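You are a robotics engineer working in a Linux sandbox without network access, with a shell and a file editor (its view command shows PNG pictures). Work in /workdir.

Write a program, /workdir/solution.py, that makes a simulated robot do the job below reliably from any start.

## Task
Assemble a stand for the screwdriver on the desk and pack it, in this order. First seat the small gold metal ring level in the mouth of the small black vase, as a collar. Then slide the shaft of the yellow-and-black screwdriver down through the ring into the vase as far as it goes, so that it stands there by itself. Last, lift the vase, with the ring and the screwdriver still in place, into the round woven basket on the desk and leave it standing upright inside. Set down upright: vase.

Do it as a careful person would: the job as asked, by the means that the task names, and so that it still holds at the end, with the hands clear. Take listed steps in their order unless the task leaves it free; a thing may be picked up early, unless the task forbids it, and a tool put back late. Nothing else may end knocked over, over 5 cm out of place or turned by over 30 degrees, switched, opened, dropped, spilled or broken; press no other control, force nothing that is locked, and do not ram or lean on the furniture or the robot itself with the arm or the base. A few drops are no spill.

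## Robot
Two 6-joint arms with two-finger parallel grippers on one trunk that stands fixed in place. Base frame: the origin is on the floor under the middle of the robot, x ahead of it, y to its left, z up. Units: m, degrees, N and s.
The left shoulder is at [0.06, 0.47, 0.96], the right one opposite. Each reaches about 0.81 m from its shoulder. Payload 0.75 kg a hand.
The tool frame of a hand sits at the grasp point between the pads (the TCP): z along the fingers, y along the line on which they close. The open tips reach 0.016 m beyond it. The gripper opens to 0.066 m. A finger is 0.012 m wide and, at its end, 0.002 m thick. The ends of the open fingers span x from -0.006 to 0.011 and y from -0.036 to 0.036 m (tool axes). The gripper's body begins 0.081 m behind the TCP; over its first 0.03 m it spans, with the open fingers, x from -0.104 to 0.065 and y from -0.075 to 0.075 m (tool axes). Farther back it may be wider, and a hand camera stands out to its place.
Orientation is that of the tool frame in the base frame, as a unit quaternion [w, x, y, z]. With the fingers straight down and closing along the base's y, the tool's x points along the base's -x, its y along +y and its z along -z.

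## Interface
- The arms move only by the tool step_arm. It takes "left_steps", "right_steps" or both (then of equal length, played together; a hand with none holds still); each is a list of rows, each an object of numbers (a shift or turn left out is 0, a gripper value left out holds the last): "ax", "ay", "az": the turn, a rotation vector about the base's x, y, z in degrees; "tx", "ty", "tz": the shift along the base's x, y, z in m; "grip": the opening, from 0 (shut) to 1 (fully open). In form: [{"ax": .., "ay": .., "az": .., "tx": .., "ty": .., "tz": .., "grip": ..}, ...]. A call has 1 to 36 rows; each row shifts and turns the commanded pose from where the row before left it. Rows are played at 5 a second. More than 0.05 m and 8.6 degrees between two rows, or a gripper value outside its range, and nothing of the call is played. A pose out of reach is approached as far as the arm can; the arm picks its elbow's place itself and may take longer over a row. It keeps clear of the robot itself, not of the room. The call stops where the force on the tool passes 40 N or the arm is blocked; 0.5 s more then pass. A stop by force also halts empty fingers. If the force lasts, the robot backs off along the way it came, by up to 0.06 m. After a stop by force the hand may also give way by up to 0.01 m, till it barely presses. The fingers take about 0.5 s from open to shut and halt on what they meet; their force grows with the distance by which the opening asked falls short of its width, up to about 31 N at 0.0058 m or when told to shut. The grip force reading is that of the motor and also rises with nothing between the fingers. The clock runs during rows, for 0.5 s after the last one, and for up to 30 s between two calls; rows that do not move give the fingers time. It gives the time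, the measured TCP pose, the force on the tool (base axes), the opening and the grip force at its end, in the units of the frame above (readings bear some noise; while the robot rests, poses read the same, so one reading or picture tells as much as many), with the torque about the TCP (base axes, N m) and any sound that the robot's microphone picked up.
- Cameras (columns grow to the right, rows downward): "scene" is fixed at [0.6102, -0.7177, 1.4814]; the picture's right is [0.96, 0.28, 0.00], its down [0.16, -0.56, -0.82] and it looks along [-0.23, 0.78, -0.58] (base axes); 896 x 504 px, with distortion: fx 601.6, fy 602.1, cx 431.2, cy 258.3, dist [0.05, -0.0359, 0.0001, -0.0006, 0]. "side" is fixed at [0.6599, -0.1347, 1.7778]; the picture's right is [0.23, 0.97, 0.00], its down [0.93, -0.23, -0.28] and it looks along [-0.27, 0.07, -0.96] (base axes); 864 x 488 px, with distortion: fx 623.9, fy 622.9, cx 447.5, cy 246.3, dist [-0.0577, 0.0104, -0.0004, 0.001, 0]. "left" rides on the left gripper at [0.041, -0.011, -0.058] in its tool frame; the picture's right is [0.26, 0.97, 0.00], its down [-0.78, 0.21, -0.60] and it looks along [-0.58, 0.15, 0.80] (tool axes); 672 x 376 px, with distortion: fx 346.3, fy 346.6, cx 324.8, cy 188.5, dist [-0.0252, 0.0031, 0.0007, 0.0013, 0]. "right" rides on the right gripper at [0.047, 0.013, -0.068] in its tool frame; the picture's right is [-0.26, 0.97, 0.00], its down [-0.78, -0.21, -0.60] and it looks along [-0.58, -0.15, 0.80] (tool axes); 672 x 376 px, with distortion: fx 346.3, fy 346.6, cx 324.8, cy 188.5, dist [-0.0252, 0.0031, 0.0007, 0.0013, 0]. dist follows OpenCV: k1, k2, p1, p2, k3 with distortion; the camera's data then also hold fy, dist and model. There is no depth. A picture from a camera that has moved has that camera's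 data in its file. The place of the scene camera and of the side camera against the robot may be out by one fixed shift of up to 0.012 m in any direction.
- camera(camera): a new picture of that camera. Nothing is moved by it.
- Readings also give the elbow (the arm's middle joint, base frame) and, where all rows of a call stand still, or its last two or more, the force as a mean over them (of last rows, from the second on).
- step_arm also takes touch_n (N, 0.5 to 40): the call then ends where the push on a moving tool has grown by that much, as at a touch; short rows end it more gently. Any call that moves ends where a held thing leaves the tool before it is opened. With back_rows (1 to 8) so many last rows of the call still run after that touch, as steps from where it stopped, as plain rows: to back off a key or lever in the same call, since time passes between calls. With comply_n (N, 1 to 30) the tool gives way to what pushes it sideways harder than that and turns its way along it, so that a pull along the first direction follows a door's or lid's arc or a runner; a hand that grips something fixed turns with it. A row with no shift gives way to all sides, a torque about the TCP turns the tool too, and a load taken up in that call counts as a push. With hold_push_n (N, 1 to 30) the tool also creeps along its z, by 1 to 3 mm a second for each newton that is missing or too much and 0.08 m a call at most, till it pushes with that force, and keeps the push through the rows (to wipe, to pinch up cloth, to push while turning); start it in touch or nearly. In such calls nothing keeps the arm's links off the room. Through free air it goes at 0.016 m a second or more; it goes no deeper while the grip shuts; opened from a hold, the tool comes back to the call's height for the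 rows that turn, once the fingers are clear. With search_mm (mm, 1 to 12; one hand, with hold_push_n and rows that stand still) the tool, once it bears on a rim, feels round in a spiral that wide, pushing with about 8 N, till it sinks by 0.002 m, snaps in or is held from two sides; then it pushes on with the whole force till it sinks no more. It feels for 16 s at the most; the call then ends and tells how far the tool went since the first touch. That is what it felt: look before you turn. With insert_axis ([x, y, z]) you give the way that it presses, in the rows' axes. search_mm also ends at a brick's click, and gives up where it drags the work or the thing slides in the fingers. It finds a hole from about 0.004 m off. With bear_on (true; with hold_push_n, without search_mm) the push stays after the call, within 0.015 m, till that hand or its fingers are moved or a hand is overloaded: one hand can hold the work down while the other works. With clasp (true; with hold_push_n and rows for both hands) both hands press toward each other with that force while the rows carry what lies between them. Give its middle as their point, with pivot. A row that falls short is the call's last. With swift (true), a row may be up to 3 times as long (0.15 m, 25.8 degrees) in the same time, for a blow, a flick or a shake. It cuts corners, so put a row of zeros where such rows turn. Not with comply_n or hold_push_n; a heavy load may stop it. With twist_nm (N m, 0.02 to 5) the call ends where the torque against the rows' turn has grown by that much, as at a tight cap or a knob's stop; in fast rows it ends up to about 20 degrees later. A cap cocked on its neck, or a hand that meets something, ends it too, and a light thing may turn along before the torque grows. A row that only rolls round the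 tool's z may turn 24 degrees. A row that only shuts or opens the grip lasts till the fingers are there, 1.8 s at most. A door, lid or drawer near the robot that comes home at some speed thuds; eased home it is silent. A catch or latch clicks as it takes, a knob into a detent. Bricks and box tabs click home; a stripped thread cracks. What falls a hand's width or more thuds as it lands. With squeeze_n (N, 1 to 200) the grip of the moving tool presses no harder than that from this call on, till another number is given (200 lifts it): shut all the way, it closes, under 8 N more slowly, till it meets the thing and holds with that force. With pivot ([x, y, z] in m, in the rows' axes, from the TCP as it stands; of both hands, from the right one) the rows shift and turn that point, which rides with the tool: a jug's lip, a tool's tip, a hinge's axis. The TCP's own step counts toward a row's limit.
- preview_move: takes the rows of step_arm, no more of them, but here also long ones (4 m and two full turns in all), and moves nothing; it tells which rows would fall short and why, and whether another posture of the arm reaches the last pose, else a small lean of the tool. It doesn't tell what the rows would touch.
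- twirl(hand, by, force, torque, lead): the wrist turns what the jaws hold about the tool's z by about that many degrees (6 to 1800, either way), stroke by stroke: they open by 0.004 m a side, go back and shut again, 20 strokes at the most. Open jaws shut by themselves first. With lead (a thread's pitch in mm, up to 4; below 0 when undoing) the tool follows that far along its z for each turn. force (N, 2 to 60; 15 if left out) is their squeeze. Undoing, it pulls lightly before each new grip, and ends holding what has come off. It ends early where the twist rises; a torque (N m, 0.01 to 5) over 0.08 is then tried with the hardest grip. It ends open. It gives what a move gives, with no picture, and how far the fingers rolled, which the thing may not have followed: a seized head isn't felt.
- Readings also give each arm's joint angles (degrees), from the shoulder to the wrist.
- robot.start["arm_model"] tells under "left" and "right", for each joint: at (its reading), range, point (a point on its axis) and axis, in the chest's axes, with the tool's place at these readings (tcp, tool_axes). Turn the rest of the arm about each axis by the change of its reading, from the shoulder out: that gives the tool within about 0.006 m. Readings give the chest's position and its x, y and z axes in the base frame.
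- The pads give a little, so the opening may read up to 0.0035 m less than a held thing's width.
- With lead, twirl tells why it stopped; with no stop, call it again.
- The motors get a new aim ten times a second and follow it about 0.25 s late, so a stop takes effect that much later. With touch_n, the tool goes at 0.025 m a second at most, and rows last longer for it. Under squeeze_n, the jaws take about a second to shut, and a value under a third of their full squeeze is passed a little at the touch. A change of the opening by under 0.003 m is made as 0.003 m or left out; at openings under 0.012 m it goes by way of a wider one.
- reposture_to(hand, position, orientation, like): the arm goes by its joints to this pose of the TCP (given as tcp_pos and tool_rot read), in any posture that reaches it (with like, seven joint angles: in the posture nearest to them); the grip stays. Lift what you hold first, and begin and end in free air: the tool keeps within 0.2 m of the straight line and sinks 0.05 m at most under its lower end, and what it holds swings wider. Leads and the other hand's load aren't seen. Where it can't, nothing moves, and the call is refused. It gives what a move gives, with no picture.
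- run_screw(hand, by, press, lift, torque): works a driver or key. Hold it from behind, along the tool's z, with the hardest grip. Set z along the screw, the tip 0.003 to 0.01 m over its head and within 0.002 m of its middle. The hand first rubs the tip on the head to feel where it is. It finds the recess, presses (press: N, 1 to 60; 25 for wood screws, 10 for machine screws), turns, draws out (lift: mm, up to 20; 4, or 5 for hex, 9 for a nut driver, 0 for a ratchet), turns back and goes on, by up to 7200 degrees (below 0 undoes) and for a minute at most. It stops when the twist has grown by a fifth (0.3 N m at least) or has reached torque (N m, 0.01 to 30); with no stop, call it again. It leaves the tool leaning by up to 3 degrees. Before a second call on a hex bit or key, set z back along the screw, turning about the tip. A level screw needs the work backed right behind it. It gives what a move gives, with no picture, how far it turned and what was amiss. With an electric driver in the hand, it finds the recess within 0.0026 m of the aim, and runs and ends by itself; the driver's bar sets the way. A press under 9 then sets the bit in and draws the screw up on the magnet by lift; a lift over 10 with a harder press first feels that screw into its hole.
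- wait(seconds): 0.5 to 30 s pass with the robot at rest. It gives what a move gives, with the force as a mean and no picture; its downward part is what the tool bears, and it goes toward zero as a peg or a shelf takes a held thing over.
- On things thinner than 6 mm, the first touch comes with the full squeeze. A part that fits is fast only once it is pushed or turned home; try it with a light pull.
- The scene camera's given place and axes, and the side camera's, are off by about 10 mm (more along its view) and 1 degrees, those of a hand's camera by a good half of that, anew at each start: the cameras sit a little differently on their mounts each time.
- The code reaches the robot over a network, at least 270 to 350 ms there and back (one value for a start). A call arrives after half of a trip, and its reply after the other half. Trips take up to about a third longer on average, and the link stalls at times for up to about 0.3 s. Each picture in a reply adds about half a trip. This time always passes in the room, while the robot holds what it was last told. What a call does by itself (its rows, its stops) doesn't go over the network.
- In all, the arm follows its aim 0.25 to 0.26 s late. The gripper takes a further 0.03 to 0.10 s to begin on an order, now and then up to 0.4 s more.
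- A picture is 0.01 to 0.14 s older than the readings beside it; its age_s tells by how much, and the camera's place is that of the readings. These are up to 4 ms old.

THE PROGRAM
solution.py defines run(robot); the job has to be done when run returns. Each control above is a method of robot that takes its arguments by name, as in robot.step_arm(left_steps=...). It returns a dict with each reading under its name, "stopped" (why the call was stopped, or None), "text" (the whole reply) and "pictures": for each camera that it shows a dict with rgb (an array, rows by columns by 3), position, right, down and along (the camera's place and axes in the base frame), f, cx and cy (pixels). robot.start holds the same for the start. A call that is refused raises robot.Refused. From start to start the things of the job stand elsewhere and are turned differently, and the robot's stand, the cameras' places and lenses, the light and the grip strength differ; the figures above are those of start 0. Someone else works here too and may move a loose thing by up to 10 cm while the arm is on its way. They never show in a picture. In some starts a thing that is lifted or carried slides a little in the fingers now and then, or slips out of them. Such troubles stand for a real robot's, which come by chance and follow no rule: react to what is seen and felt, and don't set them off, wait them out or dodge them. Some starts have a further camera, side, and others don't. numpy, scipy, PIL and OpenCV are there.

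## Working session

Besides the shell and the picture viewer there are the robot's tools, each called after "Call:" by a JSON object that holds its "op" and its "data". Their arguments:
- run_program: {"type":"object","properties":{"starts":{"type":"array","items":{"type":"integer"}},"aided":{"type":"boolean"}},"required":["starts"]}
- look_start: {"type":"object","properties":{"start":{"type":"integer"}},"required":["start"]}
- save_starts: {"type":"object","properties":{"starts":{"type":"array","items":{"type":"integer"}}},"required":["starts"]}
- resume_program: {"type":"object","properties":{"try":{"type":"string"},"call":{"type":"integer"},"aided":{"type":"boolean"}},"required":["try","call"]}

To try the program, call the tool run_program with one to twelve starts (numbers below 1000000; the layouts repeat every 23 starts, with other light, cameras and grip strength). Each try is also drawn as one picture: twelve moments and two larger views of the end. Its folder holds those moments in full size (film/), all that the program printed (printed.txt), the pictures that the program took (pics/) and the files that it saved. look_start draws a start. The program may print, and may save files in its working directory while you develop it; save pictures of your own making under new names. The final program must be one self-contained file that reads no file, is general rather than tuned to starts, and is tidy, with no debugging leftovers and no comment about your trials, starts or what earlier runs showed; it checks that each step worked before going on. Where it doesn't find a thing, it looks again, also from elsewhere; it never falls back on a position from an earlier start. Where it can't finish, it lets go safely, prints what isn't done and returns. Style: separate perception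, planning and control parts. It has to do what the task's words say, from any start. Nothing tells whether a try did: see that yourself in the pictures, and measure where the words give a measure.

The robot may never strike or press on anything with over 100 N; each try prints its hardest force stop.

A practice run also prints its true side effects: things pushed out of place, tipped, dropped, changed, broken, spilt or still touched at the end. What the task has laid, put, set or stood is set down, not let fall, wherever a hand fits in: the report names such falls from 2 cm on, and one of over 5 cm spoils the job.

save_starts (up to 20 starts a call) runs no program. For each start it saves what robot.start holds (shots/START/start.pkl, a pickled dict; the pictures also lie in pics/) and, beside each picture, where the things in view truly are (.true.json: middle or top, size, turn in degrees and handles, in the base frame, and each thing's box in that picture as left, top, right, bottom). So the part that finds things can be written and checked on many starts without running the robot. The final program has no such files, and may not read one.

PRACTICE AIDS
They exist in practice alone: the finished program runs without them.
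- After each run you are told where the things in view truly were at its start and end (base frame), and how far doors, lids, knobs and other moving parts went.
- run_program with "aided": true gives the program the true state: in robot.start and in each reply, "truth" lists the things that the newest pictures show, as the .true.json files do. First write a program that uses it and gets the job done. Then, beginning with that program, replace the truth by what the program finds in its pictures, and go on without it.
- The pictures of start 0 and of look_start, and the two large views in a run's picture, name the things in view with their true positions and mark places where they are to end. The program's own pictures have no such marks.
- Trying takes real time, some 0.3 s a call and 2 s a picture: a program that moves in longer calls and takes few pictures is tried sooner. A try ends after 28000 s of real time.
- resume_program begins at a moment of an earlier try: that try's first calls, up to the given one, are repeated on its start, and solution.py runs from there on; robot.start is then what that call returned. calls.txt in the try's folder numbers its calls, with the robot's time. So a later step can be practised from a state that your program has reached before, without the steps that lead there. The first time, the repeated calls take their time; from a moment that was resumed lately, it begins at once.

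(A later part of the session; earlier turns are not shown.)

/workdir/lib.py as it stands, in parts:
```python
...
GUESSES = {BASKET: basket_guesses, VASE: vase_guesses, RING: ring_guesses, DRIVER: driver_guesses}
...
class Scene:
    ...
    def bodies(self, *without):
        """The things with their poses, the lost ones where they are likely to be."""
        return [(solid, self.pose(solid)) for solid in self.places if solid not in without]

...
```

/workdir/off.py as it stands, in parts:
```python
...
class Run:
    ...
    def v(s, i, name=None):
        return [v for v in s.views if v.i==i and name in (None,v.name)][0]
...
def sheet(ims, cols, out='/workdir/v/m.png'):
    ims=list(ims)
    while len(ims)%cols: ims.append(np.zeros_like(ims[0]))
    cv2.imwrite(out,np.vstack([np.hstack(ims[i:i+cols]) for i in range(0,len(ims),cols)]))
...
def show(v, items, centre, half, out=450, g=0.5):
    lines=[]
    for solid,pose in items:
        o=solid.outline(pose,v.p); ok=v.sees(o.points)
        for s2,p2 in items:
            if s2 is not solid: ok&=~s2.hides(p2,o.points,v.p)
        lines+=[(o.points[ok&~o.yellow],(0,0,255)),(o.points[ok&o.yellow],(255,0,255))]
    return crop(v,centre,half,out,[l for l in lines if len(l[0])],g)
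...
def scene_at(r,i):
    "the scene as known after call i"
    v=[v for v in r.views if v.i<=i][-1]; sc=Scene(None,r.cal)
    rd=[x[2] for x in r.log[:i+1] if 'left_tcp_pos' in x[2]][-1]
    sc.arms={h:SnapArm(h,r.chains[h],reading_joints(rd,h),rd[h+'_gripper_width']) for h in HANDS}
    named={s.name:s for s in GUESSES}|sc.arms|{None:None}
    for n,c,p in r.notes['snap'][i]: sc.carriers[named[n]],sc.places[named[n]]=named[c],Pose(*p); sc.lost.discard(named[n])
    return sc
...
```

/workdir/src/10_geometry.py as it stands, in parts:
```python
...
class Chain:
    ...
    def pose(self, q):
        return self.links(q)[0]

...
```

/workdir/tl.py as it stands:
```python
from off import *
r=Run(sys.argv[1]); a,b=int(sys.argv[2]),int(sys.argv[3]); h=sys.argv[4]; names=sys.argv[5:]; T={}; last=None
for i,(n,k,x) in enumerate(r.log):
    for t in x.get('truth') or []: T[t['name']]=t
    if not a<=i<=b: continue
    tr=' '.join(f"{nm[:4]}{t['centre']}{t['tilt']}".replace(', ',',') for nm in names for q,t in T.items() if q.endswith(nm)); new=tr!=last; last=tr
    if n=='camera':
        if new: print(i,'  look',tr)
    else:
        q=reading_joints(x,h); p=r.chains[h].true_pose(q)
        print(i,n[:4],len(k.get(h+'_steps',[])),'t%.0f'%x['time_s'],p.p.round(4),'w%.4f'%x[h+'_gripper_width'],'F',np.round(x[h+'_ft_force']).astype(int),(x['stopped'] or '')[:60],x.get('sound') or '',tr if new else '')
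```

Call:
{"op": "run_program", "data": {"starts": [85,86,87,88,89,90,91,92,93,94,95,96], "aided": true}}

```text
start 85: the program ran to its end; ended at 392 s after 212 calls; force stops 0; side effects: none; picture: runs/038_start85/film.png
truly, at the start (base frame, m): throwing ring middle [0.4, 0.01, 0.805], turned 0.0 degrees; clay vase middle [0.37, 0.13, 0.855], turned 0.0 degrees; cross screwdriver middle [0.53, -0.07, 0.815], turned 0.0 degrees; coiled basket middle [0.388, -0.188, 0.835], turned 179.0 degrees; clay hen middle [0.38, 0.29, 0.848], turned -90.0 degrees; display turntable switch middle [0.486, 0.11, 0.846], turned to -0.0 degrees (shut 0.0, open 36.0); voice fader middle [0.402, -0.32, 0.85], slid to 0.0 (shut 0.0, open 0.064); display turntable plate middle [0.61, 0.18, 0.841], turned to 0.0 degrees (shut 0.0, open 360.0); display turntable middle [0.59, 0.18, 0.817], turned -90.0 degrees; keys fader middle [0.402, -0.376, 0.85], slid to 0.0 (shut 0.0, open 0.064); voice bass knob middle [0.51, -0.32, 0.85], turned to 130.0 degrees (shut 0.0, open 260.0); voice treble knob middle [0.562, -0.32, 0.85], turned to 130.0 degrees (shut 0.0, open 260.0); tape fader middle [0.402, -0.432, 0.85], slid to 0.0 (shut 0.0, open 0.064); keys bass knob middle [0.51, -0.376, 0.85], turned to 130.0 degrees (shut 0.0, open 260.0)
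truly, at the end (base frame, m): throwing ring middle [0.388, -0.187, 0.913], turned -18.0 degrees; clay vase middle [0.388, -0.187, 0.86], turned -18.0 degrees; cross screwdriver middle [0.385, -0.187, 0.914], turned -15.0 degrees; coiled basket middle [0.388, -0.188, 0.835], turned 179.0 degrees; voice fader middle [0.402, -0.32, 0.85], slid to 0.0 (shut 0.0, open 0.064); keys fader middle [0.402, -0.376, 0.85], slid to 0.0 (shut 0.0, open 0.064); clay hen middle [0.38, 0.29, 0.848], turned -90.0 degrees; tape fader middle [0.402, -0.432, 0.85], slid to 0.0 (shut 0.0, open 0.064); main fader middle [0.402, -0.488, 0.85], slid to 0.0 (shut 0.0, open 0.064); voice bass knob middle [0.51, -0.32, 0.85], turned to 130.0 degrees (shut 0.0, open 260.0); keys bass knob middle [0.51, -0.376, 0.85], turned to 130.0 degrees (shut 0.0, open 260.0); tape bass knob middle [0.51, -0.432, 0.85], turned to 130.0 degrees (shut 0.0, open 260.0); display turntable switch middle [0.486, 0.11, 0.846], turned to -0.0 degrees (shut 0.0, open 36.0); record button middle [0.41, -0.545, 0.844], slid to -0.0 (shut 0.0, open 0.003); voice treble knob middle [0.562, -0.32, 0.85], turned to 130.0 degrees (shut 0.0, open 260.0)
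truly, parts that move: display turntable switch turns from 0 (shut) to 36 (open) degrees: -0 at the start, -0 to -0 on the way, -0 at the end; voice fader slides from 0 (shut) to 64 (open) mm: 0 at the start, 0 to 0 on the way, 0 at the end; display turntable plate turns from 0 (shut) to 360 (open) degrees: 0 at the start, 0 to 0 on the way, 0 at the end; keys fader slides from 0 (shut) to 64 (open) mm: 0 at the start, 0 to 0 on the way, 0 at the end; voice bass knob turns from 0 (shut) to 260 (open) degrees: 130 at the start, 130 to 130 on the way, 130 at the end; voice treble knob turns from 0 (shut) to 260 (open) degrees: 130 at the start, 130 to 130 on the way, 130 at the end; tape fader slides from 0 (shut) to 64 (open) mm: 0 at the start, 0 to 0 on the way, 0 at the end; keys bass knob turns from 0 (shut) to 260 (open) degrees: 130 at the start, 130 to 130 on the way, 130 at the end
212 Done: the vase stands in the basket, with the ring and the screwdriver in place.
2:get_ 42:take-r 65:seat-l 89:leve 104:take-s 127:stan-r 158:take-v 183:pack-r 207:chec

start 86: the program ran to its end; ended at 211 s after 125 calls; force stops 0; side effects: none; picture: runs/038_start86/film.png
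truly, at the start (base frame, m): throwing ring middle [0.35, 0.06, 0.805], turned 0.0 degrees; clay vase middle [0.32, 0.18, 0.855], turned 0.0 degrees; cross screwdriver middle [0.48, -0.02, 0.815], turned 0.0 degrees; coiled basket middle [0.367, -0.136, 0.835], turned 173.0 degrees; display turntable switch middle [0.436, 0.16, 0.846], turned to -0.0 degrees (shut 0.0, open 36.0); clay hen middle [0.33, 0.34, 0.848], turned -90.0 degrees; voice fader middle [0.352, -0.27, 0.85], slid to 0.0 (shut 0.0, open 0.064); display turntable plate middle [0.56, 0.23, 0.841], turned to 0.0 degrees (shut 0.0, open 360.0); voice bass knob middle [0.46, -0.27, 0.85], turned to 130.0 degrees (shut 0.0, open 260.0); keys fader middle [0.352, -0.326, 0.85], slid to 0.0 (shut 0.0, open 0.064); display turntable middle [0.54, 0.23, 0.817], turned -90.0 degrees; voice treble knob middle [0.512, -0.27, 0.85], turned to 130.0 degrees (shut 0.0, open 260.0); keys bass knob middle [0.46, -0.326, 0.85], turned to 130.0 degrees (shut 0.0, open 260.0); tape fader middle [0.352, -0.382, 0.85], slid to 0.0 (shut 0.0, open 0.064); voice gain knob middle [0.564, -0.27, 0.85], turned to 0.0 degrees (shut 0.0, open 260.0); keys treble knob middle [0.512, -0.326, 0.85], turned to 130.0 degrees (shut 0.0, open 260.0)
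truly, at the end (base frame, m): throwing ring middle [0.32, 0.18, 0.908], turned 0.0 degrees; clay vase middle [0.32, 0.18, 0.855], turned 0.0 degrees; cross screwdriver middle [0.463, -0.056, 0.81], turned -3.0 degrees; coiled basket middle [0.368, -0.138, 0.835], turned 172.0 degrees; voice fader middle [0.352, -0.27, 0.85], slid to 0.0 (shut 0.0, open 0.064); keys fader middle [0.352, -0.326, 0.85], slid to 0.0 (shut 0.0, open 0.064); tape fader middle [0.352, -0.382, 0.85], slid to 0.0 (shut 0.0, open 0.064); clay hen middle [0.33, 0.34, 0.848], turned -90.0 degrees; main fader middle [0.352, -0.438, 0.85], slid to 0.0 (shut 0.0, open 0.064); voice bass knob middle [0.46, -0.27, 0.85], turned to 130.0 degrees (shut 0.0, open 260.0); keys bass knob middle [0.46, -0.326, 0.85], turned to 130.0 degrees (shut 0.0, open 260.0); display turntable switch middle [0.436, 0.16, 0.846], turned to -0.0 degrees (shut 0.0, open 36.0); tape bass knob middle [0.46, -0.382, 0.85], turned to 130.0 degrees (shut 0.0, open 260.0); record button middle [0.36, -0.495, 0.844], slid to -0.0 (shut 0.0, open 0.003); voice treble knob middle [0.512, -0.27, 0.85], turned to 130.0 degrees (shut 0.0, open 260.0); sound mixer middle [0.46, -0.38, 0.946], turned -90.0 degrees
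truly, parts that move: display turntable switch turns from 0 (shut) to 36 (open) degrees: -0 at the start, -0 to -0 on the way, -0 at the end; voice fader slides from 0 (shut) to 64 (open) mm: 0 at the start, 0 to 0 on the way, 0 at the end; display turntable plate turns from 0 (shut) to 360 (open) degrees: 0 at the start, 0 to 0 on the way, 0 at the end; voice bass knob turns from 0 (shut) to 260 (open) degrees: 130 at the start, 130 to 130 on the way, 130 at the end; keys fader slides from 0 (shut) to 64 (open) mm: 0 at the start, 0 to 0 on the way, 0 at the end; voice treble knob turns from 0 (shut) to 260 (open) degrees: 130 at the start, 130 to 130 on the way, 130 at the end; keys bass knob turns from 0 (shut) to 260 (open) degrees: 130 at the start, 130 to 130 on the way, 130 at the end; tape fader slides from 0 (shut) to 64 (open) mm: 0 at the start, 0 to 0 on the way, 0 at the end
118 Setback: the load has slipped out of the right hand.
125 Setback: there is no way to take the screwdriver.
125 Setback: there is no way to take the screwdriver.
125 Setback: there is no way to take the screwdriver.
125 Setback: there is no way to take the screwdriver.
125 Setback: there is no way to take the screwdriver.
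125 Not done: standing the screwdriver in the vase.
125 Not done: standing the vase in the basket.
2:get_ 42:take-r 64:seat-l 86:leve 98:take-s 120:find 125:take-s 125:take-s 125:take-s 125:take-s 125:take-s

start 87: the program ran to its end; ended at 404 s after 214 calls; force stops 0; side effects: none; picture: runs/038_start87/film.png
truly, at the start (base frame, m): throwing ring middle [0.45, 0.06, 0.805], turned 0.0 degrees; clay vase middle [0.42, 0.18, 0.855], turned 0.0 degrees; cross screwdriver middle [0.58, -0.02, 0.815], turned 0.0 degrees; coiled basket middle [0.424, -0.144, 0.835], turned 93.0 degrees; display turntable switch middle [0.536, 0.16, 0.846], turned to -0.0 degrees (shut 0.0, open 36.0); clay hen middle [0.43, 0.34, 0.848], turned -90.0 degrees; voice fader middle [0.452, -0.27, 0.85], slid to 0.0 (shut 0.0, open 0.064); keys fader middle [0.452, -0.326, 0.85], slid to 0.0 (shut 0.0, open 0.064); voice bass knob middle [0.56, -0.27, 0.85], turned to 130.0 degrees (shut 0.0, open 260.0)
truly, at the end (base frame, m): throwing ring middle [0.426, -0.145, 0.913], turned -20.0 degrees; clay vase middle [0.426, -0.145, 0.86], turned -20.0 degrees; cross screwdriver middle [0.429, -0.142, 0.914], turned 63.0 degrees; coiled basket middle [0.424, -0.144, 0.835], turned 93.0 degrees; voice fader middle [0.452, -0.27, 0.85], slid to 0.0 (shut 0.0, open 0.064); keys fader middle [0.452, -0.326, 0.85], slid to 0.0 (shut 0.0, open 0.064); tape fader middle [0.452, -0.382, 0.85], slid to 0.0 (shut 0.0, open 0.064); clay hen middle [0.43, 0.34, 0.848], turned -90.0 degrees; main fader middle [0.452, -0.438, 0.85], slid to 0.0 (shut 0.0, open 0.064); record button middle [0.46, -0.495, 0.844], slid to -0.0 (shut 0.0, open 0.003); voice bass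 knob middle [0.56, -0.27, 0.85], turned to 130.0 degrees (shut 0.0, open 260.0); keys bass knob middle [0.56, -0.326, 0.85], turned to 130.0 degrees (shut 0.0, open 260.0)
truly, parts that move: display turntable switch turns from 0 (shut) to 36 (open) degrees: -0 at the start, -0 to -0 on the way, -0 at the end; voice fader slides from 0 (shut) to 64 (open) mm: 0 at the start, 0 to 0 on the way, 0 at the end; keys fader slides from 0 (shut) to 64 (open) mm: 0 at the start, 0 to 0 on the way, 0 at the end; voice bass knob turns from 0 (shut) to 260 (open) degrees: 130 at the start, 130 to 130 on the way, 130 at the end; keys bass knob turns from 0 (shut) to 260 (open) degrees: 130 at the start, 130 to 130 on the way, 130 at the end; voice treble knob turns from 0 (shut) to 260 (open) degrees: 130 at the start, 130 to 130 on the way, 130 at the end; voice gain knob turns from 0 (shut) to 260 (open) degrees: 0 at the start, 0 to 0 on the way, 0 at the end; display turntable plate turns from 0 (shut) to 360 (open) degrees: 0 at the start, 0 to 0 on the way, 0 at the end
214 Done: the vase stands in the basket, with the ring and the screwdriver in place.
2:get_ 42:take-r 64:seat-l 89:leve 101:take-s 123:stan-l 153:take-v 177:pack-l 209:chec

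start 88: the simulator could not run this start; take another

start 89: the program ran to its end; ended at 310 s after 203 calls; force stops 0; side effects: none; picture: runs/038_start89/film.png
truly, at the start (base frame, m): throwing ring middle [0.4, -0.04, 0.805], turned 0.0 degrees; clay vase middle [0.37, 0.08, 0.855], turned 0.0 degrees; cross screwdriver middle [0.53, -0.12, 0.815], turned 0.0 degrees; coiled basket middle [0.501, -0.243, 0.835], turned 90.0 degrees; clay hen middle [0.38, 0.24, 0.848], turned -90.0 degrees; display turntable switch middle [0.486, 0.06, 0.846], turned to -0.0 degrees (shut 0.0, open 36.0); voice fader middle [0.402, -0.37, 0.85], slid to 0.0 (shut 0.0, open 0.064); keys fader middle [0.402, -0.426, 0.85], slid to 0.0 (shut 0.0, open 0.064); display turntable middle [0.59, 0.13, 0.817], turned -90.0 degrees; display turntable plate middle [0.61, 0.13, 0.841], turned to 0.0 degrees (shut 0.0, open 360.0); voice bass knob middle [0.51, -0.37, 0.85], turned to 130.0 degrees (shut 0.0, open 260.0)
truly, at the end (base frame, m): throwing ring middle [0.502, -0.244, 0.913], turned -33.0 degrees; clay vase middle [0.502, -0.244, 0.86], turned -33.0 degrees; cross screwdriver middle [0.501, -0.248, 0.914], turned -104.0 degrees; coiled basket middle [0.501, -0.243, 0.835], turned 90.0 degrees; clay hen middle [0.38, 0.24, 0.848], turned -90.0 degrees; voice fader middle [0.402, -0.37, 0.85], slid to 0.0 (shut 0.0, open 0.064); keys fader middle [0.402, -0.426, 0.85], slid to 0.0 (shut 0.0, open 0.064); tape fader middle [0.402, -0.482, 0.85], slid to 0.0 (shut 0.0, open 0.064); voice bass knob middle [0.51, -0.37, 0.85], turned to 130.0 degrees (shut 0.0, open 260.0); main fader middle [0.402, -0.538, 0.85], slid to 0.0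 (shut 0.0, open 0.064); right wardrobe door middle [0.334, 0.67, 1.14], turned to 0.0 degrees (shut 0.0, open 108.0); keys bass knob middle [0.51, -0.426, 0.85], turned to 130.0 degrees (shut 0.0, open 260.0)
truly, parts that move: display turntable switch turns from 0 (shut) to 36 (open) degrees: -0 at the start, -0 to -0 on the way, -0 at the end; voice fader slides from 0 (shut) to 64 (open) mm: 0 at the start, 0 to 0 on the way, 0 at the end; keys fader slides from 0 (shut) to 64 (open) mm: 0 at the start, 0 to 0 on the way, 0 at the end; display turntable plate turns from 0 (shut) to 360 (open) degrees: 0 at the start, 0 to 0 on the way, 0 at the end; voice bass knob turns from 0 (shut) to 260 (open) degrees: 130 at the start, 130 to 130 on the way, 130 at the end; right wardrobe door turns from 0 (shut) to 108 (open) degrees: 0 at the start, 0 to 0 on the way, 0 at the end; tape fader slides from 0 (shut) to 64 (open) mm: 0 at the start, 0 to 0 on the way, 0 at the end; main fader slides from 0 (shut) to 64 (open) mm: 0 at the start, 0 to 0 on the way, 0 at the end
203 Done: the vase stands in the basket, with the ring and the screwdriver in place.
2:get_ 42:take-r 65:seat-l 87:leve 99:take-s 122:stan-r 149:take-v 173:pack-r 198:chec

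start 90: the simulator could not run this start; take another

start 91: the program ran to its end; ended at 339 s after 214 calls; force stops 0; side effects: none; picture: runs/038_start91/film.png
truly, at the start (base frame, m): throwing ring middle [0.35, 0.06, 0.805], turned 0.0 degrees; clay vase middle [0.32, 0.18, 0.855], turned 0.0 degrees; cross screwdriver middle [0.48, -0.02, 0.815], turned 0.0 degrees; coiled basket middle [0.378, -0.137, 0.835], turned -170.0 degrees; display turntable switch middle [0.436, 0.16, 0.846], turned to -0.0 degrees (shut 0.0, open 36.0); clay hen middle [0.33, 0.34, 0.848], turned -90.0 degrees; voice fader middle [0.352, -0.27, 0.85], slid to 0.0 (shut 0.0, open 0.064); keys fader middle [0.352, -0.326, 0.85], slid to 0.0 (shut 0.0, open 0.064); voice bass knob middle [0.46, -0.27, 0.85], turned to 130.0 degrees (shut 0.0, open 260.0); display turntable plate middle [0.56, 0.23, 0.841], turned to 0.0 degrees (shut 0.0, open 360.0); display turntable middle [0.54, 0.23, 0.817], turned -90.0 degrees; voice treble knob middle [0.512, -0.27, 0.85], turned to 130.0 degrees (shut 0.0, open 260.0); keys bass knob middle [0.46, -0.326, 0.85], turned to 130.0 degrees (shut 0.0, open 260.0); tape fader middle [0.352, -0.382, 0.85], slid to 0.0 (shut 0.0, open 0.064); keys treble knob middle [0.512, -0.326, 0.85], turned to 130.0 degrees (shut 0.0, open 260.0); voice gain knob middle [0.564, -0.27, 0.85], turned to 0.0 degrees (shut 0.0, open 260.0)
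truly, at the end (base frame, m): throwing ring middle [0.379, -0.136, 0.913], turned -21.0 degrees; clay vase middle [0.379, -0.136, 0.86], turned -21.0 degrees; cross screwdriver middle [0.378, -0.14, 0.914], turned -95.0 degrees; coiled basket middle [0.378, -0.137, 0.835], turned -170.0 degrees; voice fader middle [0.352, -0.27, 0.85], slid to 0.0 (shut 0.0, open 0.064); keys fader middle [0.352, -0.326, 0.85], slid to 0.0 (shut 0.0, open 0.064); tape fader middle [0.352, -0.382, 0.85], slid to 0.0 (shut 0.0, open 0.064); clay hen middle [0.33, 0.34, 0.848], turned -90.0 degrees; main fader middle [0.352, -0.438, 0.85], slid to 0.0 (shut 0.0, open 0.064); voice bass knob middle [0.46, -0.27, 0.85], turned to 130.0 degrees (shut 0.0, open 260.0); keys bass knob middle [0.46, -0.326, 0.85], turned to 130.0 degrees (shut 0.0, open 260.0); tape bass knob middle [0.46, -0.382, 0.85], turned to 130.0 degrees (shut 0.0, open 260.0); display turntable switch middle [0.436, 0.16, 0.846], turned to -0.0 degrees (shut 0.0, open 36.0); record button middle [0.36, -0.495, 0.844], slid to -0.0 (shut 0.0, open 0.003); sound mixer middle [0.46, -0.38, 0.946], turned -90.0 degrees; voice treble knob middle [0.512, -0.27, 0.85], turned to 130.0 degrees (shut 0.0, open 260.0)
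truly, parts that move: display turntable switch turns from 0 (shut) to 36 (open) degrees: -0 at the start, -0 to -0 on the way, -0 at the end; voice fader slides from 0 (shut) to 64 (open) mm: 0 at the start, 0 to 0 on the way, 0 at the end; keys fader slides from 0 (shut) to 64 (open) mm: 0 at the start, 0 to 0 on the way, 0 at the end; voice bass knob turns from 0 (shut) to 260 (open) degrees: 130 at the start, 130 to 130 on the way, 130 at the end; display turntable plate turns from 0 (shut) to 360 (open) degrees: 0 at the start, 0 to 0 on the way, 0 at the end; voice treble knob turns from 0 (shut) to 260 (open) degrees: 130 at the start, 130 to 130 on the way, 130 at the end; keys bass knob turns from 0 (shut) to 260 (open) degrees: 130 at the start, 130 to 130 on the way, 130 at the end; tape fader slides from 0 (shut) to 64 (open) mm: 0 at the start, 0 to 0 on the way, 0 at the end
214 Done: the vase stands in the basket, with the ring and the screwdriver in place.
2:get_ 42:take-r 69:seat-l 91:leve 107:take-s 130:stan-r 158:take-v 186:pack-r 209:chec

start 92: the program ran to its end; ended at 345 s after 212 calls; force stops 0; side effects: none; picture: runs/038_start92/film.png
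truly, at the start (base frame, m): throwing ring middle [0.45, -0.04, 0.805], turned 0.0 degrees; clay vase middle [0.42, 0.08, 0.855], turned 0.0 degrees; cross screwdriver middle [0.58, -0.12, 0.815], turned 0.0 degrees; coiled basket middle [0.506, -0.237, 0.835], turned -6.0 degrees; clay hen middle [0.43, 0.24, 0.848], turned -90.0 degrees; display turntable switch middle [0.536, 0.06, 0.846], turned to -0.0 degrees (shut 0.0, open 36.0); voice fader middle [0.452, -0.37, 0.85], slid to 0.0 (shut 0.0, open 0.064); keys fader middle [0.452, -0.426, 0.85], slid to 0.0 (shut 0.0, open 0.064)
truly, at the end (base frame, m): throwing ring middle [0.508, -0.235, 0.913], turned -29.0 degrees; clay vase middle [0.508, -0.235, 0.86], turned -29.0 degrees; cross screwdriver middle [0.507, -0.235, 0.914], turned -6.0 degrees; coiled basket middle [0.506, -0.237, 0.835], turned -6.0 degrees; voice fader middle [0.452, -0.37, 0.85], slid to 0.0 (shut 0.0, open 0.064); clay hen middle [0.43, 0.24, 0.848], turned -90.0 degrees; keys fader middle [0.452, -0.426, 0.85], slid to 0.0 (shut 0.0, open 0.064); tape fader middle [0.452, -0.482, 0.85], slid to 0.0 (shut 0.0, open 0.064)
truly, parts that move: display turntable switch turns from 0 (shut) to 36 (open) degrees: -0 at the start, -0 to -0 on the way, -0 at the end; voice fader slides from 0 (shut) to 64 (open) mm: 0 at the start, 0 to 0 on the way, 0 at the end; keys fader slides from 0 (shut) to 64 (open) mm: 0 at the start, 0 to 0 on the way, 0 at the end; tape fader slides from 0 (shut) to 64 (open) mm: 0 at the start, 0 to 0 on the way, 0 at the end; display turntable plate turns from 0 (shut) to 360 (open) degrees: 0 at the start, 0 to 0 on the way, 0 at the end; voice bass knob turns from 0 (shut) to 260 (open) degrees: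 130 at the start, 130 to 130 on the way, 130 at the end; voice treble knob turns from 0 (shut) to 260 (open) degrees: 130 at the start, 130 to 130 on the way, 130 at the end; voice gain knob turns from 0 (shut) to 260 (open) degrees: 0 at the start, 0 to 0 on the way, 0 at the end
212 Done: the vase stands in the basket, with the ring and the screwdriver in place.
2:get_ 42:take-r 64:seat-l 91:leve 107:take-s 130:stan-r 159:take-v 183:pack-r 207:chec

start 93: the program ran to its end; ended at 375 s after 228 calls; force stops 0; side effects: none; picture: runs/038_start93/film.png
truly, at the start (base frame, m): throwing ring middle [0.4, 0.06, 0.805], turned 0.0 degrees; clay vase middle [0.37, 0.18, 0.855], turned 0.0 degrees; cross screwdriver middle [0.53, -0.02, 0.815], turned 0.0 degrees; coiled basket middle [0.364, -0.137, 0.835], turned -92.0 degrees; display turntable switch middle [0.486, 0.16, 0.846], turned to -0.0 degrees (shut 0.0, open 36.0); clay hen middle [0.38, 0.34, 0.848], turned -90.0 degrees; voice fader middle [0.402, -0.27, 0.85], slid to 0.0 (shut 0.0, open 0.064); keys fader middle [0.402, -0.326, 0.85], slid to 0.0 (shut 0.0, open 0.064); display turntable plate middle [0.61, 0.23, 0.841], turned to 0.0 degrees (shut 0.0, open 360.0); display turntable middle [0.59, 0.23, 0.817], turned -90.0 degrees; voice bass knob middle [0.51, -0.27, 0.85], turned to 130.0 degrees (shut 0.0, open 260.0); voice treble knob middle [0.562, -0.27, 0.85], turned to 130.0 degrees (shut 0.0, open 260.0); tape fader middle [0.402, -0.382, 0.85], slid to 0.0 (shut 0.0, open 0.064); keys bass knob middle [0.51, -0.326, 0.85], turned to 130.0 degrees (shut 0.0, open 260.0)
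truly, at the end (base frame, m): throwing ring middle [0.367, -0.137, 0.916], turned 10.0 degrees; clay vase middle [0.367, -0.137, 0.86], turned -11.0 degrees; cross screwdriver middle [0.364, -0.14, 0.917], turned -99.0 degrees; coiled basket middle [0.364, -0.137, 0.835], turned -92.0 degrees; voice fader middle [0.402, -0.27, 0.85], slid to 0.0 (shut 0.0, open 0.064); keys fader middle [0.402, -0.326, 0.85], slid to 0.0 (shut 0.0, open 0.064); tape fader middle [0.402, -0.382, 0.85], slid to 0.0 (shut 0.0, open 0.064); clay hen middle [0.38, 0.34, 0.848], turned -90.0 degrees; main fader middle [0.402, -0.438, 0.85], slid to 0.0 (shut 0.0, open 0.064); voice bass knob middle [0.51, -0.27, 0.85], turned to 130.0 degrees (shut 0.0, open 260.0); keys bass knob middle [0.51, -0.326, 0.85], turned to 130.0 degrees (shut 0.0, open 260.0); record button middle [0.41, -0.495, 0.844], slid to -0.0 (shut 0.0, open 0.003); tape bass knob middle [0.51, -0.382, 0.85], turned to 130.0 degrees (shut 0.0, open 260.0); display turntable switch middle [0.486, 0.16, 0.846], turned to -0.0 degrees (shut 0.0, open 36.0); sound mixer middle [0.51, -0.38, 0.946], turned -90.0 degrees; main bass knob middle [0.51, -0.438, 0.85], turned to 130.0 degrees (shut 0.0, open 260.0)
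truly, parts that move: display turntable switch turns from 0 (shut) to 36 (open) degrees: -0 at the start, -0 to -0 on the way, -0 at the end; voice fader slides from 0 (shut) to 64 (open) mm: 0 at the start, 0 to 0 on the way, 0 at the end; keys fader slides from 0 (shut) to 64 (open) mm: 0 at the start, 0 to 0 on the way, 0 at the end; display turntable plate turns from 0 (shut) to 360 (open) degrees: 0 at the start, 0 to 0 on the way, 0 at the end; voice bass knob turns from 0 (shut) to 260 (open) degrees: 130 at the start, 130 to 130 on the way, 130 at the end; voice treble knob turns from 0 (shut) to 260 (open) degrees: 130 at the start, 130 to 130 on the way, 130 at the end; tape fader slides from 0 (shut) to 64 (open) mm: 0 at the start, 0 to 0 on the way, 0 at the end; keys bass knob turns from 0 (shut) to 260 (open) degrees: 130 at the start, 130 to 130 on the way, 130 at the end
142 Setback: something is in the way of the right hand.
228 Done: the vase stands in the basket, with the ring and the screwdriver in place.
2:get_ 42:take-r 67:seat-l 93:leve 111:take-s 134:stan-r 143:stan-r 170:take-v 200:pack-r 223:chec

start 94: the program ran to its end; ended at 350 s after 225 calls; force stops 0; side effects: none; picture: runs/038_start94/film.png
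truly, at the start (base frame, m): throwing ring middle [0.4, 0.01, 0.805], turned 0.0 degrees; clay vase middle [0.37, 0.13, 0.855], turned 0.0 degrees; cross screwdriver middle [0.53, -0.07, 0.815], turned 0.0 degrees; coiled basket middle [0.408, -0.193, 0.835], turned 95.0 degrees; clay hen middle [0.38, 0.29, 0.848], turned -90.0 degrees; display turntable switch middle [0.486, 0.11, 0.846], turned to -0.0 degrees (shut 0.0, open 36.0); voice fader middle [0.402, -0.32, 0.85], slid to 0.0 (shut 0.0, open 0.064); keys fader middle [0.402, -0.376, 0.85], slid to 0.0 (shut 0.0, open 0.064); display turntable plate middle [0.61, 0.18, 0.841], turned to 0.0 degrees (shut 0.0, open 360.0); display turntable middle [0.59, 0.18, 0.817], turned -90.0 degrees; voice bass knob middle [0.51, -0.32, 0.85], turned to 130.0 degrees (shut 0.0, open 260.0); tape fader middle [0.402, -0.432, 0.85], slid to 0.0 (shut 0.0, open 0.064); keys bass knob middle [0.51, -0.376, 0.85], turned to 130.0 degrees (shut 0.0, open 260.0); voice treble knob middle [0.562, -0.32, 0.85], turned to 130.0 degrees (shut 0.0, open 260.0)
truly, at the end (base frame, m): throwing ring middle [0.408, -0.194, 0.913], turned -23.0 degrees; clay vase middle [0.408, -0.194, 0.86], turned -23.0 degrees; cross screwdriver middle [0.404, -0.195, 0.914], turned -162.0 degrees; coiled basket middle [0.408, -0.193, 0.835], turned 95.0 degrees; voice fader middle [0.402, -0.32, 0.85], slid to 0.0 (shut 0.0, open 0.064); clay hen middle [0.38, 0.29, 0.848], turned -90.0 degrees; keys fader middle [0.402, -0.376, 0.85], slid to 0.0 (shut 0.0, open 0.064); tape fader middle [0.402, -0.432, 0.85], slid to 0.0 (shut 0.0, open 0.064); main fader middle [0.402, -0.488, 0.85], slid to 0.0 (shut 0.0, open 0.064); voice bass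 knob middle [0.51, -0.32, 0.85], turned to 130.0 degrees (shut 0.0, open 260.0); keys bass knob middle [0.51, -0.376, 0.85], turned to 130.0 degrees (shut 0.0, open 260.0); display turntable switch middle [0.486, 0.11, 0.846], turned to -0.0 degrees (shut 0.0, open 36.0); tape bass knob middle [0.51, -0.432, 0.85], turned to 130.0 degrees (shut 0.0, open 260.0); voice treble knob middle [0.562, -0.32, 0.85], turned to 130.0 degrees (shut 0.0, open 260.0); record button middle [0.41, -0.545, 0.844], slid to -0.0 (shut 0.0, open 0.003)
truly, parts that move: display turntable switch turns from 0 (shut) to 36 (open) degrees: -0 at the start, -0 to -0 on the way, -0 at the end; voice fader slides from 0 (shut) to 64 (open) mm: 0 at the start, 0 to 0 on the way, 0 at the end; keys fader slides from 0 (shut) to 64 (open) mm: 0 at the start, 0 to 0 on the way, 0 at the end; display turntable plate turns from 0 (shut) to 360 (open) degrees: 0 at the start, 0 to 0 on the way, 0 at the end; voice bass knob turns from 0 (shut) to 260 (open) degrees: 130 at the start, 130 to 130 on the way, 130 at the end; tape fader slides from 0 (shut) to 64 (open) mm: 0 at the start, 0 to 0 on the way, 0 at the end; keys bass knob turns from 0 (shut) to 260 (open) degrees: 130 at the start, 130 to 130 on the way, 130 at the end; voice treble knob turns from 0 (shut) to 260 (open) degrees: 130 at the start, 130 to 130 on the way, 130 at the end
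111 Setback: the screwdriver is no longer where it was.
225 Done: the vase stands in the basket, with the ring and the screwdriver in place.
2:get_ 42:take-r 64:seat-l 88:leve 100:take-s 112:find 117:take-s 139:stan-r 171:take-v 196:pack-r 220:chec

start 95: the program ran to its end; ended at 429 s after 269 calls; force stops 0; side effects: none; picture: runs/038_start95/film.png
truly, at the start (base frame, m): throwing ring middle [0.4, 0.01, 0.805], turned 0.0 degrees; clay vase middle [0.37, 0.13, 0.855], turned 0.0 degrees; cross screwdriver middle [0.53, -0.07, 0.815], turned 0.0 degrees; coiled basket middle [0.425, -0.191, 0.835], turned -90.0 degrees; clay hen middle [0.38, 0.29, 0.848], turned -90.0 degrees; display turntable switch middle [0.486, 0.11, 0.846], turned to -0.0 degrees (shut 0.0, open 36.0); voice fader middle [0.402, -0.32, 0.85], slid to 0.0 (shut 0.0, open 0.064); keys fader middle [0.402, -0.376, 0.85], slid to 0.0 (shut 0.0, open 0.064); display turntable middle [0.59, 0.18, 0.817], turned -90.0 degrees; voice bass knob middle [0.51, -0.32, 0.85], turned to 130.0 degrees (shut 0.0, open 260.0); display turntable plate middle [0.61, 0.18, 0.841], turned to 0.0 degrees (shut 0.0, open 360.0); tape fader middle [0.402, -0.432, 0.85], slid to 0.0 (shut 0.0, open 0.064)
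truly, at the end (base frame, m): throwing ring middle [0.425, -0.19, 0.913], turned -30.0 degrees; clay vase middle [0.425, -0.19, 0.86], turned -30.0 degrees; cross screwdriver middle [0.43, -0.191, 0.915], turned -28.0 degrees; coiled basket middle [0.425, -0.191, 0.835], turned -90.0 degrees; voice fader middle [0.402, -0.32, 0.85], slid to 0.0 (shut 0.0, open 0.064); clay hen middle [0.38, 0.29, 0.848], turned -90.0 degrees; keys fader middle [0.402, -0.376, 0.85], slid to 0.0 (shut 0.0, open 0.064); tape fader middle [0.402, -0.432, 0.85], slid to 0.0 (shut 0.0, open 0.064); main fader middle [0.402, -0.488, 0.85], slid to 0.0 (shut 0.0, open 0.064); voice bass knob middle [0.51, -0.32, 0.85], turned to 130.0 degrees (shut 0.0, open 260.0); keys bass knob middle [0.51, -0.376, 0.85], turned to 130.0 degrees (shut 0.0, open 260.0); display turntable switch middle [0.486, 0.11, 0.846], turned to -0.0 degrees (shut 0.0, open 36.0); tape bass knob middle [0.51, -0.432, 0.85], turned to 130.0 degrees (shut 0.0, open 260.0); record button middle [0.41, -0.545, 0.844], slid to -0.0 (shut 0.0, open 0.003); voice treble knob middle [0.562, -0.32, 0.85], turned to 130.0 degrees (shut 0.0, open 260.0)
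truly, parts that move: display turntable switch turns from 0 (shut) to 36 (open) degrees: -0 at the start, -0 to -0 on the way, -0 at the end; voice fader slides from 0 (shut) to 64 (open) mm: 0 at the start, 0 to 0 on the way, 0 at the end; keys fader slides from 0 (shut) to 64 (open) mm: 0 at the start, 0 to 0 on the way, 0 at the end; voice bass knob turns from 0 (shut) to 260 (open) degrees: 130 at the start, 130 to 130 on the way, 130 at the end; display turntable plate turns from 0 (shut) to 360 (open) degrees: 0 at the start, 0 to 0 on the way, 0 at the end; tape fader slides from 0 (shut) to 64 (open) mm: 0 at the start, 0 to 0 on the way, 0 at the end; main fader slides from 0 (shut) to 64 (open) mm: 0 at the start, 0 to 0 on the way, 0 at the end; keys bass knob turns from 0 (shut) to 260 (open) degrees: 130 at the start, 130 to 130 on the way, 130 at the end
128 Setback: the load has slipped out of the right hand.
154 Setback: the load has slipped out of the left hand.
269 Done: the vase stands in the basket, with the ring and the screwdriver in place.
2:get_ 42:take-r 67:seat-l 95:leve 108:take-s 130:find 135:take-s 156:find 161:take-s 183:stan-l 214:take-v 240:pack-r 264:chec

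start 96: the program ran to its end; ended at 413 s after 275 calls; force stops 0; side effects: none; picture: runs/038_start96/film.png
truly, at the start (base frame, m): throwing ring middle [0.35, 0.06, 0.805], turned 0.0 degrees; clay vase middle [0.32, 0.18, 0.855], turned 0.0 degrees; cross screwdriver middle [0.48, -0.02, 0.815], turned 0.0 degrees; coiled basket middle [0.379, -0.135, 0.835], turned -174.0 degrees; clay hen middle [0.33, 0.34, 0.848], turned -90.0 degrees; display turntable switch middle [0.436, 0.16, 0.846], turned to -0.0 degrees (shut 0.0, open 36.0); voice fader middle [0.352, -0.27, 0.85], slid to 0.0 (shut 0.0, open 0.064); display turntable plate middle [0.56, 0.23, 0.841], turned to 0.0 degrees (shut 0.0, open 360.0); display turntable middle [0.54, 0.23, 0.817], turned -90.0 degrees; voice bass knob middle [0.46, -0.27, 0.85], turned to 130.0 degrees (shut 0.0, open 260.0); keys fader middle [0.352, -0.326, 0.85], slid to 0.0 (shut 0.0, open 0.064); voice treble knob middle [0.512, -0.27, 0.85], turned to 130.0 degrees (shut 0.0, open 260.0); keys bass knob middle [0.46, -0.326, 0.85], turned to 130.0 degrees (shut 0.0, open 260.0); tape fader middle [0.352, -0.382, 0.85], slid to 0.0 (shut 0.0, open 0.064); voice gain knob middle [0.564, -0.27, 0.85], turned to 0.0 degrees (shut 0.0, open 260.0); keys treble knob middle [0.512, -0.326, 0.85], turned to 130.0 degrees (shut 0.0, open 260.0)
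truly, at the end (base frame, m): throwing ring middle [0.382, -0.134, 0.913], turned -21.0 degrees; clay vase middle [0.382, -0.134, 0.86], turned -21.0 degrees; cross screwdriver middle [0.379, -0.137, 0.915], turned -117.0 degrees; coiled basket middle [0.379, -0.135, 0.835], turned -174.0 degrees; voice fader middle [0.352, -0.27, 0.85], slid to 0.0 (shut 0.0, open 0.064); keys fader middle [0.352, -0.326, 0.85], slid to 0.0 (shut 0.0, open 0.064); tape fader middle [0.352, -0.382, 0.85], slid to 0.0 (shut 0.0, open 0.064); clay hen middle [0.33, 0.34, 0.848], turned -90.0 degrees; main fader middle [0.352, -0.438, 0.85], slid to 0.0 (shut 0.0, open 0.064); voice bass knob middle [0.46, -0.27, 0.85], turned to 130.0 degrees (shut 0.0, open 260.0); keys bass knob middle [0.46, -0.326, 0.85], turned to 130.0 degrees (shut 0.0, open 260.0); tape bass knob middle [0.46, -0.382, 0.85], turned to 130.0 degrees (shut 0.0, open 260.0); display turntable switch middle [0.436, 0.16, 0.846], turned to -0.0 degrees (shut 0.0, open 36.0); record button middle [0.36, -0.495, 0.844], slid to -0.0 (shut 0.0, open 0.003); voice treble knob middle [0.512, -0.27, 0.85], turned to 130.0 degrees (shut 0.0, open 260.0); sound mixer middle [0.46, -0.38, 0.946], turned -90.0 degrees
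truly, parts that move: display turntable switch turns from 0 (shut) to 36 (open) degrees: -0 at the start, -0 to -0 on the way, -0 at the end; voice fader slides from 0 (shut) to 64 (open) mm: 0 at the start, 0 to 0 on the way, 0 at the end; display turntable plate turns from 0 (shut) to 360 (open) degrees: 0 at the start, 0 to 0 on the way, 0 at the end; voice bass knob turns from 0 (shut) to 260 (open) degrees: 130 at the start, 130 to 130 on the way, 130 at the end; keys fader slides from 0 (shut) to 64 (open) mm: 0 at the start, 0 to 0 on the way, 0 at the end; voice treble knob turns from 0 (shut) to 260 (open) degrees: 130 at the start, 130 to 130 on the way, 130 at the end; keys bass knob turns from 0 (shut) to 260 (open) degrees: 130 at the start, 130 to 130 on the way, 130 at the end; tape fader slides from 0 (shut) to 64 (open) mm: 0 at the start, 0 to 0 on the way, 0 at the end
112 Setback: the ring is not level yet.
125 Setback: the ring is not level yet.
137 Setback: the ring is not level yet.
161 Setback: the screwdriver is no longer where it was.
275 Done: the vase stands in the basket, with the ring and the screwdriver in place.
2:get_ 42:take-r 67:seat-l 94:leve 112:leve 125:leve 137:leve 150:take-s 162:find 167:take-s 189:stan-r 220:take-v 247:pack-r 270:chec
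```

```bash
cd /workdir && python3 ev.py 038; python3 tl.py 038_start86 110 125 right screwdriver basket; python3 tl.py 038_start95 124 130 right screwdriver;  python3 tl.py 038_start95 148 156 left screwdriver; python3 tl.py 038_start95 177 183 left screwdriver; python3 tl.py 038_start93 134 162 right screwdriver ring
```

```text
038_start85 84:ring moved [ 0.     0.001 -0.008] leve(r5) take-s(r2) 128:scre slid [0.006 0.001 0.004] take-v(r2) chec(r1) 212:"Done: the vase stands in the b" end tilts 0 1 91
038_start86 81:ring moved [ 0.     0.    -0.009] leve(r1) take-s(r0) 117:scre slid [ 0.02  -0.039  0.087] 117:STOP in row 6 (right hand): the held thing left the tool; 118:"the load has slipped out of the" 125:"Not done: standing the vase in" take-s(r0) end tilts 0 0 137
038_start87 84:ring moved [ 0.001  0.    -0.009] leve(r5) take-s(r2) take-v(r2) chec(r2) 214:"Done: the vase stands in the b" end tilts 0 2 86
110 step 3 t192 [ 0.4479 -0.0206  0.8464] w0.0450 F [-15 -21   1]   scre[0.48,-0.02,0.815]0 bask[0.367,-0.136,0.835]0
115 step 3 t196 [ 0.4593 -0.0192  0.8181] w0.0450 F [-17 -22   3]   
116 step 2 t198 [ 0.4608 -0.0197  0.8185] w0.0254 F [-12 -15   3]   scre[0.481,-0.019,0.816]0 bask[0.367,-0.136,0.835]0
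117 step 9 t200 [ 0.4336 -0.019   0.9015] w0.0000 F [2 2 1] stopped in row 6 (right hand): the held thing left the tool;  scre[0.463,-0.056,0.81]137 bask[0.368,-0.138,0.835]0
118 repo 0 t201 [ 0.4331 -0.0192  0.9013] w0.0000 F [ 1  2 -2]   
119 step 2 t203 [ 0.4333 -0.0189  0.9014] w0.0660 F [4 5 0]   
120 step 7 t205 [ 0.4048 -0.02    0.9878] w0.0660 F [-2 -3 -9]   
121 step 14 t209 [ 0.2128 -0.2528  1.1231] w0.0660 F [ 6 11  7]   
124   look scre[0.53,-0.07,0.815]0
125 step 3 t205 [ 0.5036 -0.0667  0.8179] w0.0451 F [-18 -17   3]   
126 step 2 t206 [ 0.5045 -0.0659  0.818 ] w0.0252 F [-20 -19   2]   scre[0.531,-0.068,0.816]1
127 step 9 t209 [ 0.4637 -0.0662  0.9435] w0.0000 F [-8 -8 -3] stopped in row 9 (right hand): the held thing left the tool;  scre[0.461,-0.02,0.808]173
128 repo 0 t210 [ 0.464  -0.0659  0.9441] w0.0000 F [3 3 0]   
129 step 2 t212 [ 0.4637 -0.0657  0.944 ] w0.0660 F [6 7 1]   
130 step 7 t214 [ 0.4364 -0.0672  1.0296] w0.0660 F [-2 -2 -9]   
148   look scre[0.461,-0.02,0.808]173
151 step 3 t240 [ 0.4179 -0.0037  0.8182] w0.0451 F [-13  20   3]   
152 step 2 t242 [ 0.4191 -0.0059  0.8192] w0.0301 F [-1  1  4]   scre[0.462,-0.021,0.808]173
153 step 9 t244 [ 0.3953 -0.0003  0.8968] w0.0000 F [ 2 -4  1] stopped in row 5 (left hand): the held thing left the tool;   scre[0.449,-0.018,0.808]157
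154 repo 0 t245 [ 0.3955 -0.0007  0.8974] w0.0000 F [ 0 -2  0]   
155 step 2 t247 [ 0.3955 -0.0007  0.8974] w0.0660 F [ 2 -3  0]   
156 step 7 t249 [0.3685 0.0072 0.9849] w0.0660 F [ 2 -3 -7]   
177 step 3 t278 [ 0.4056 -0.006   0.8187] w0.0451 F [ 3 -6  5]   scre[0.449,-0.018,0.808]157
178 step 2 t280 [ 0.4058 -0.006   0.8179] w0.0299 F [-2  0  7]   
179 step 9 t282 [ 0.4058 -0.0059  0.9374] w0.0294 F [ -3   4 -10]   scre[0.449,-0.018,0.928]159
180   look scre[0.449,-0.018,0.929]159
182   look scre[0.449,-0.018,0.93]159
183   look scre[0.449,-0.018,0.93]160
134   look scre[0.49,-0.018,0.942]1 ring[0.37,0.18,0.911]2
135 step 36 t218 [0.4113 0.1237 1.0859] w0.0304 F [-10 -21  -6]   scre[0.391,0.15,1.054]72 ring[0.37,0.18,0.911]2
136 step 13 t221 [0.3686 0.1775 1.0859] w0.0304 F [0 0 4]   scre[0.369,0.179,1.042]87 ring[0.37,0.18,0.911]2
138   look scre[0.369,0.179,1.041]87 ring[0.37,0.18,0.911]2
139   look scre[0.369,0.18,1.041]87 ring[0.37,0.18,0.911]2
141 step 2 t228 [0.3675 0.1768 1.0668] w0.0304 F [10 27  1]   scre[0.367,0.178,1.022]86 ring[0.37,0.18,0.911]2
142 step 2 t229 [0.3669 0.1747 1.0838] w0.0291 F [ 1  0 -9]   scre[0.364,0.175,1.041]88 ring[0.37,0.18,0.911]2
143 step 2 t230 [0.3685 0.1765 1.0877] w0.0290 F [ -8 -26  -7]   scre[0.366,0.177,1.044]88 ring[0.37,0.18,0.911]2
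144 step 2 t231 [0.3686 0.1763 1.091 ] w0.0290 F [ -9 -28  -7]   scre[0.365,0.176,1.047]87 ring[0.37,0.18,0.911]2
146   look scre[0.365,0.176,1.048]87 ring[0.37,0.18,0.911]2
149 step 2 t237 [0.3703 0.1788 1.0727] w0.0290 F [0 6 7]   scre[0.367,0.178,1.029]86 ring[0.37,0.18,0.911]2
153   look scre[0.367,0.178,1.028]86 ring[0.37,0.18,0.911]2
154 step 3 t243 [0.3717 0.1795 1.0381] w0.0290 F [-1  3  5]   scre[0.369,0.178,0.995]86 ring[0.37,0.18,0.911]2
156   look scre[0.369,0.178,0.994]86 ring[0.37,0.18,0.911]2
159 step 6 t250 [0.3713 0.1772 0.9754] w0.0290 F [0 4 4]   scre[0.368,0.176,0.932]86 ring[0.37,0.18,0.911]2
161   look scre[0.368,0.176,0.931]86 ring[0.37,0.18,0.911]2Traceback (most recent call last):
  File "/workdir/ev.py", line 30, in <module>
    for d in sorted(glob.glob(f'runs/{a}*')): summary(d[5:])
                                              ~~~~~~~^^^^^^^
  File "/workdir/ev.py", line 5, in summary
    log,notes=pickle.load(open(f'runs/{name}/log.pkl','rb')); T={}; out=[]; said=dict(notes.get('said',[])); steps={i:n[:4]+('-'+a[0] if a else '') for i,n,a in notes['steps']}
                          ~~~~^^^^^^^^^^^^^^^^^^^^^^^^^^^^^
FileNotFoundError: [Errno 2] No such file or directory: 'runs/038_start88/log.pkl'
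```

```bash
cd /workdir && cat > t29.py <<'E'
from off import *
r=Run('038_start86'); sc=scene_at(r,124)
for s in GUESSES: print(s.name, sc.pose(s).p, sc.pose(s).R[:,2])
items=sc.bodies()
sheet([show(v,items,np.array([.43,-.07,.82]),.17,450) for v in r.views if 121<=v.i<=125],4)
E
python3 t29.py
```

```text
basket [ 0.3715 -0.1347  0.7993] [0. 0. 1.]
vase [0.3207 0.1792 0.8002] [0. 0. 1.]
ring [0.32   0.1783 0.9102] [ 0.0514 -0.0025  0.9987]
screwdriver [ 0.5502 -0.0191  0.8   ] [-0.9984 -0.0038  0.0567]
```

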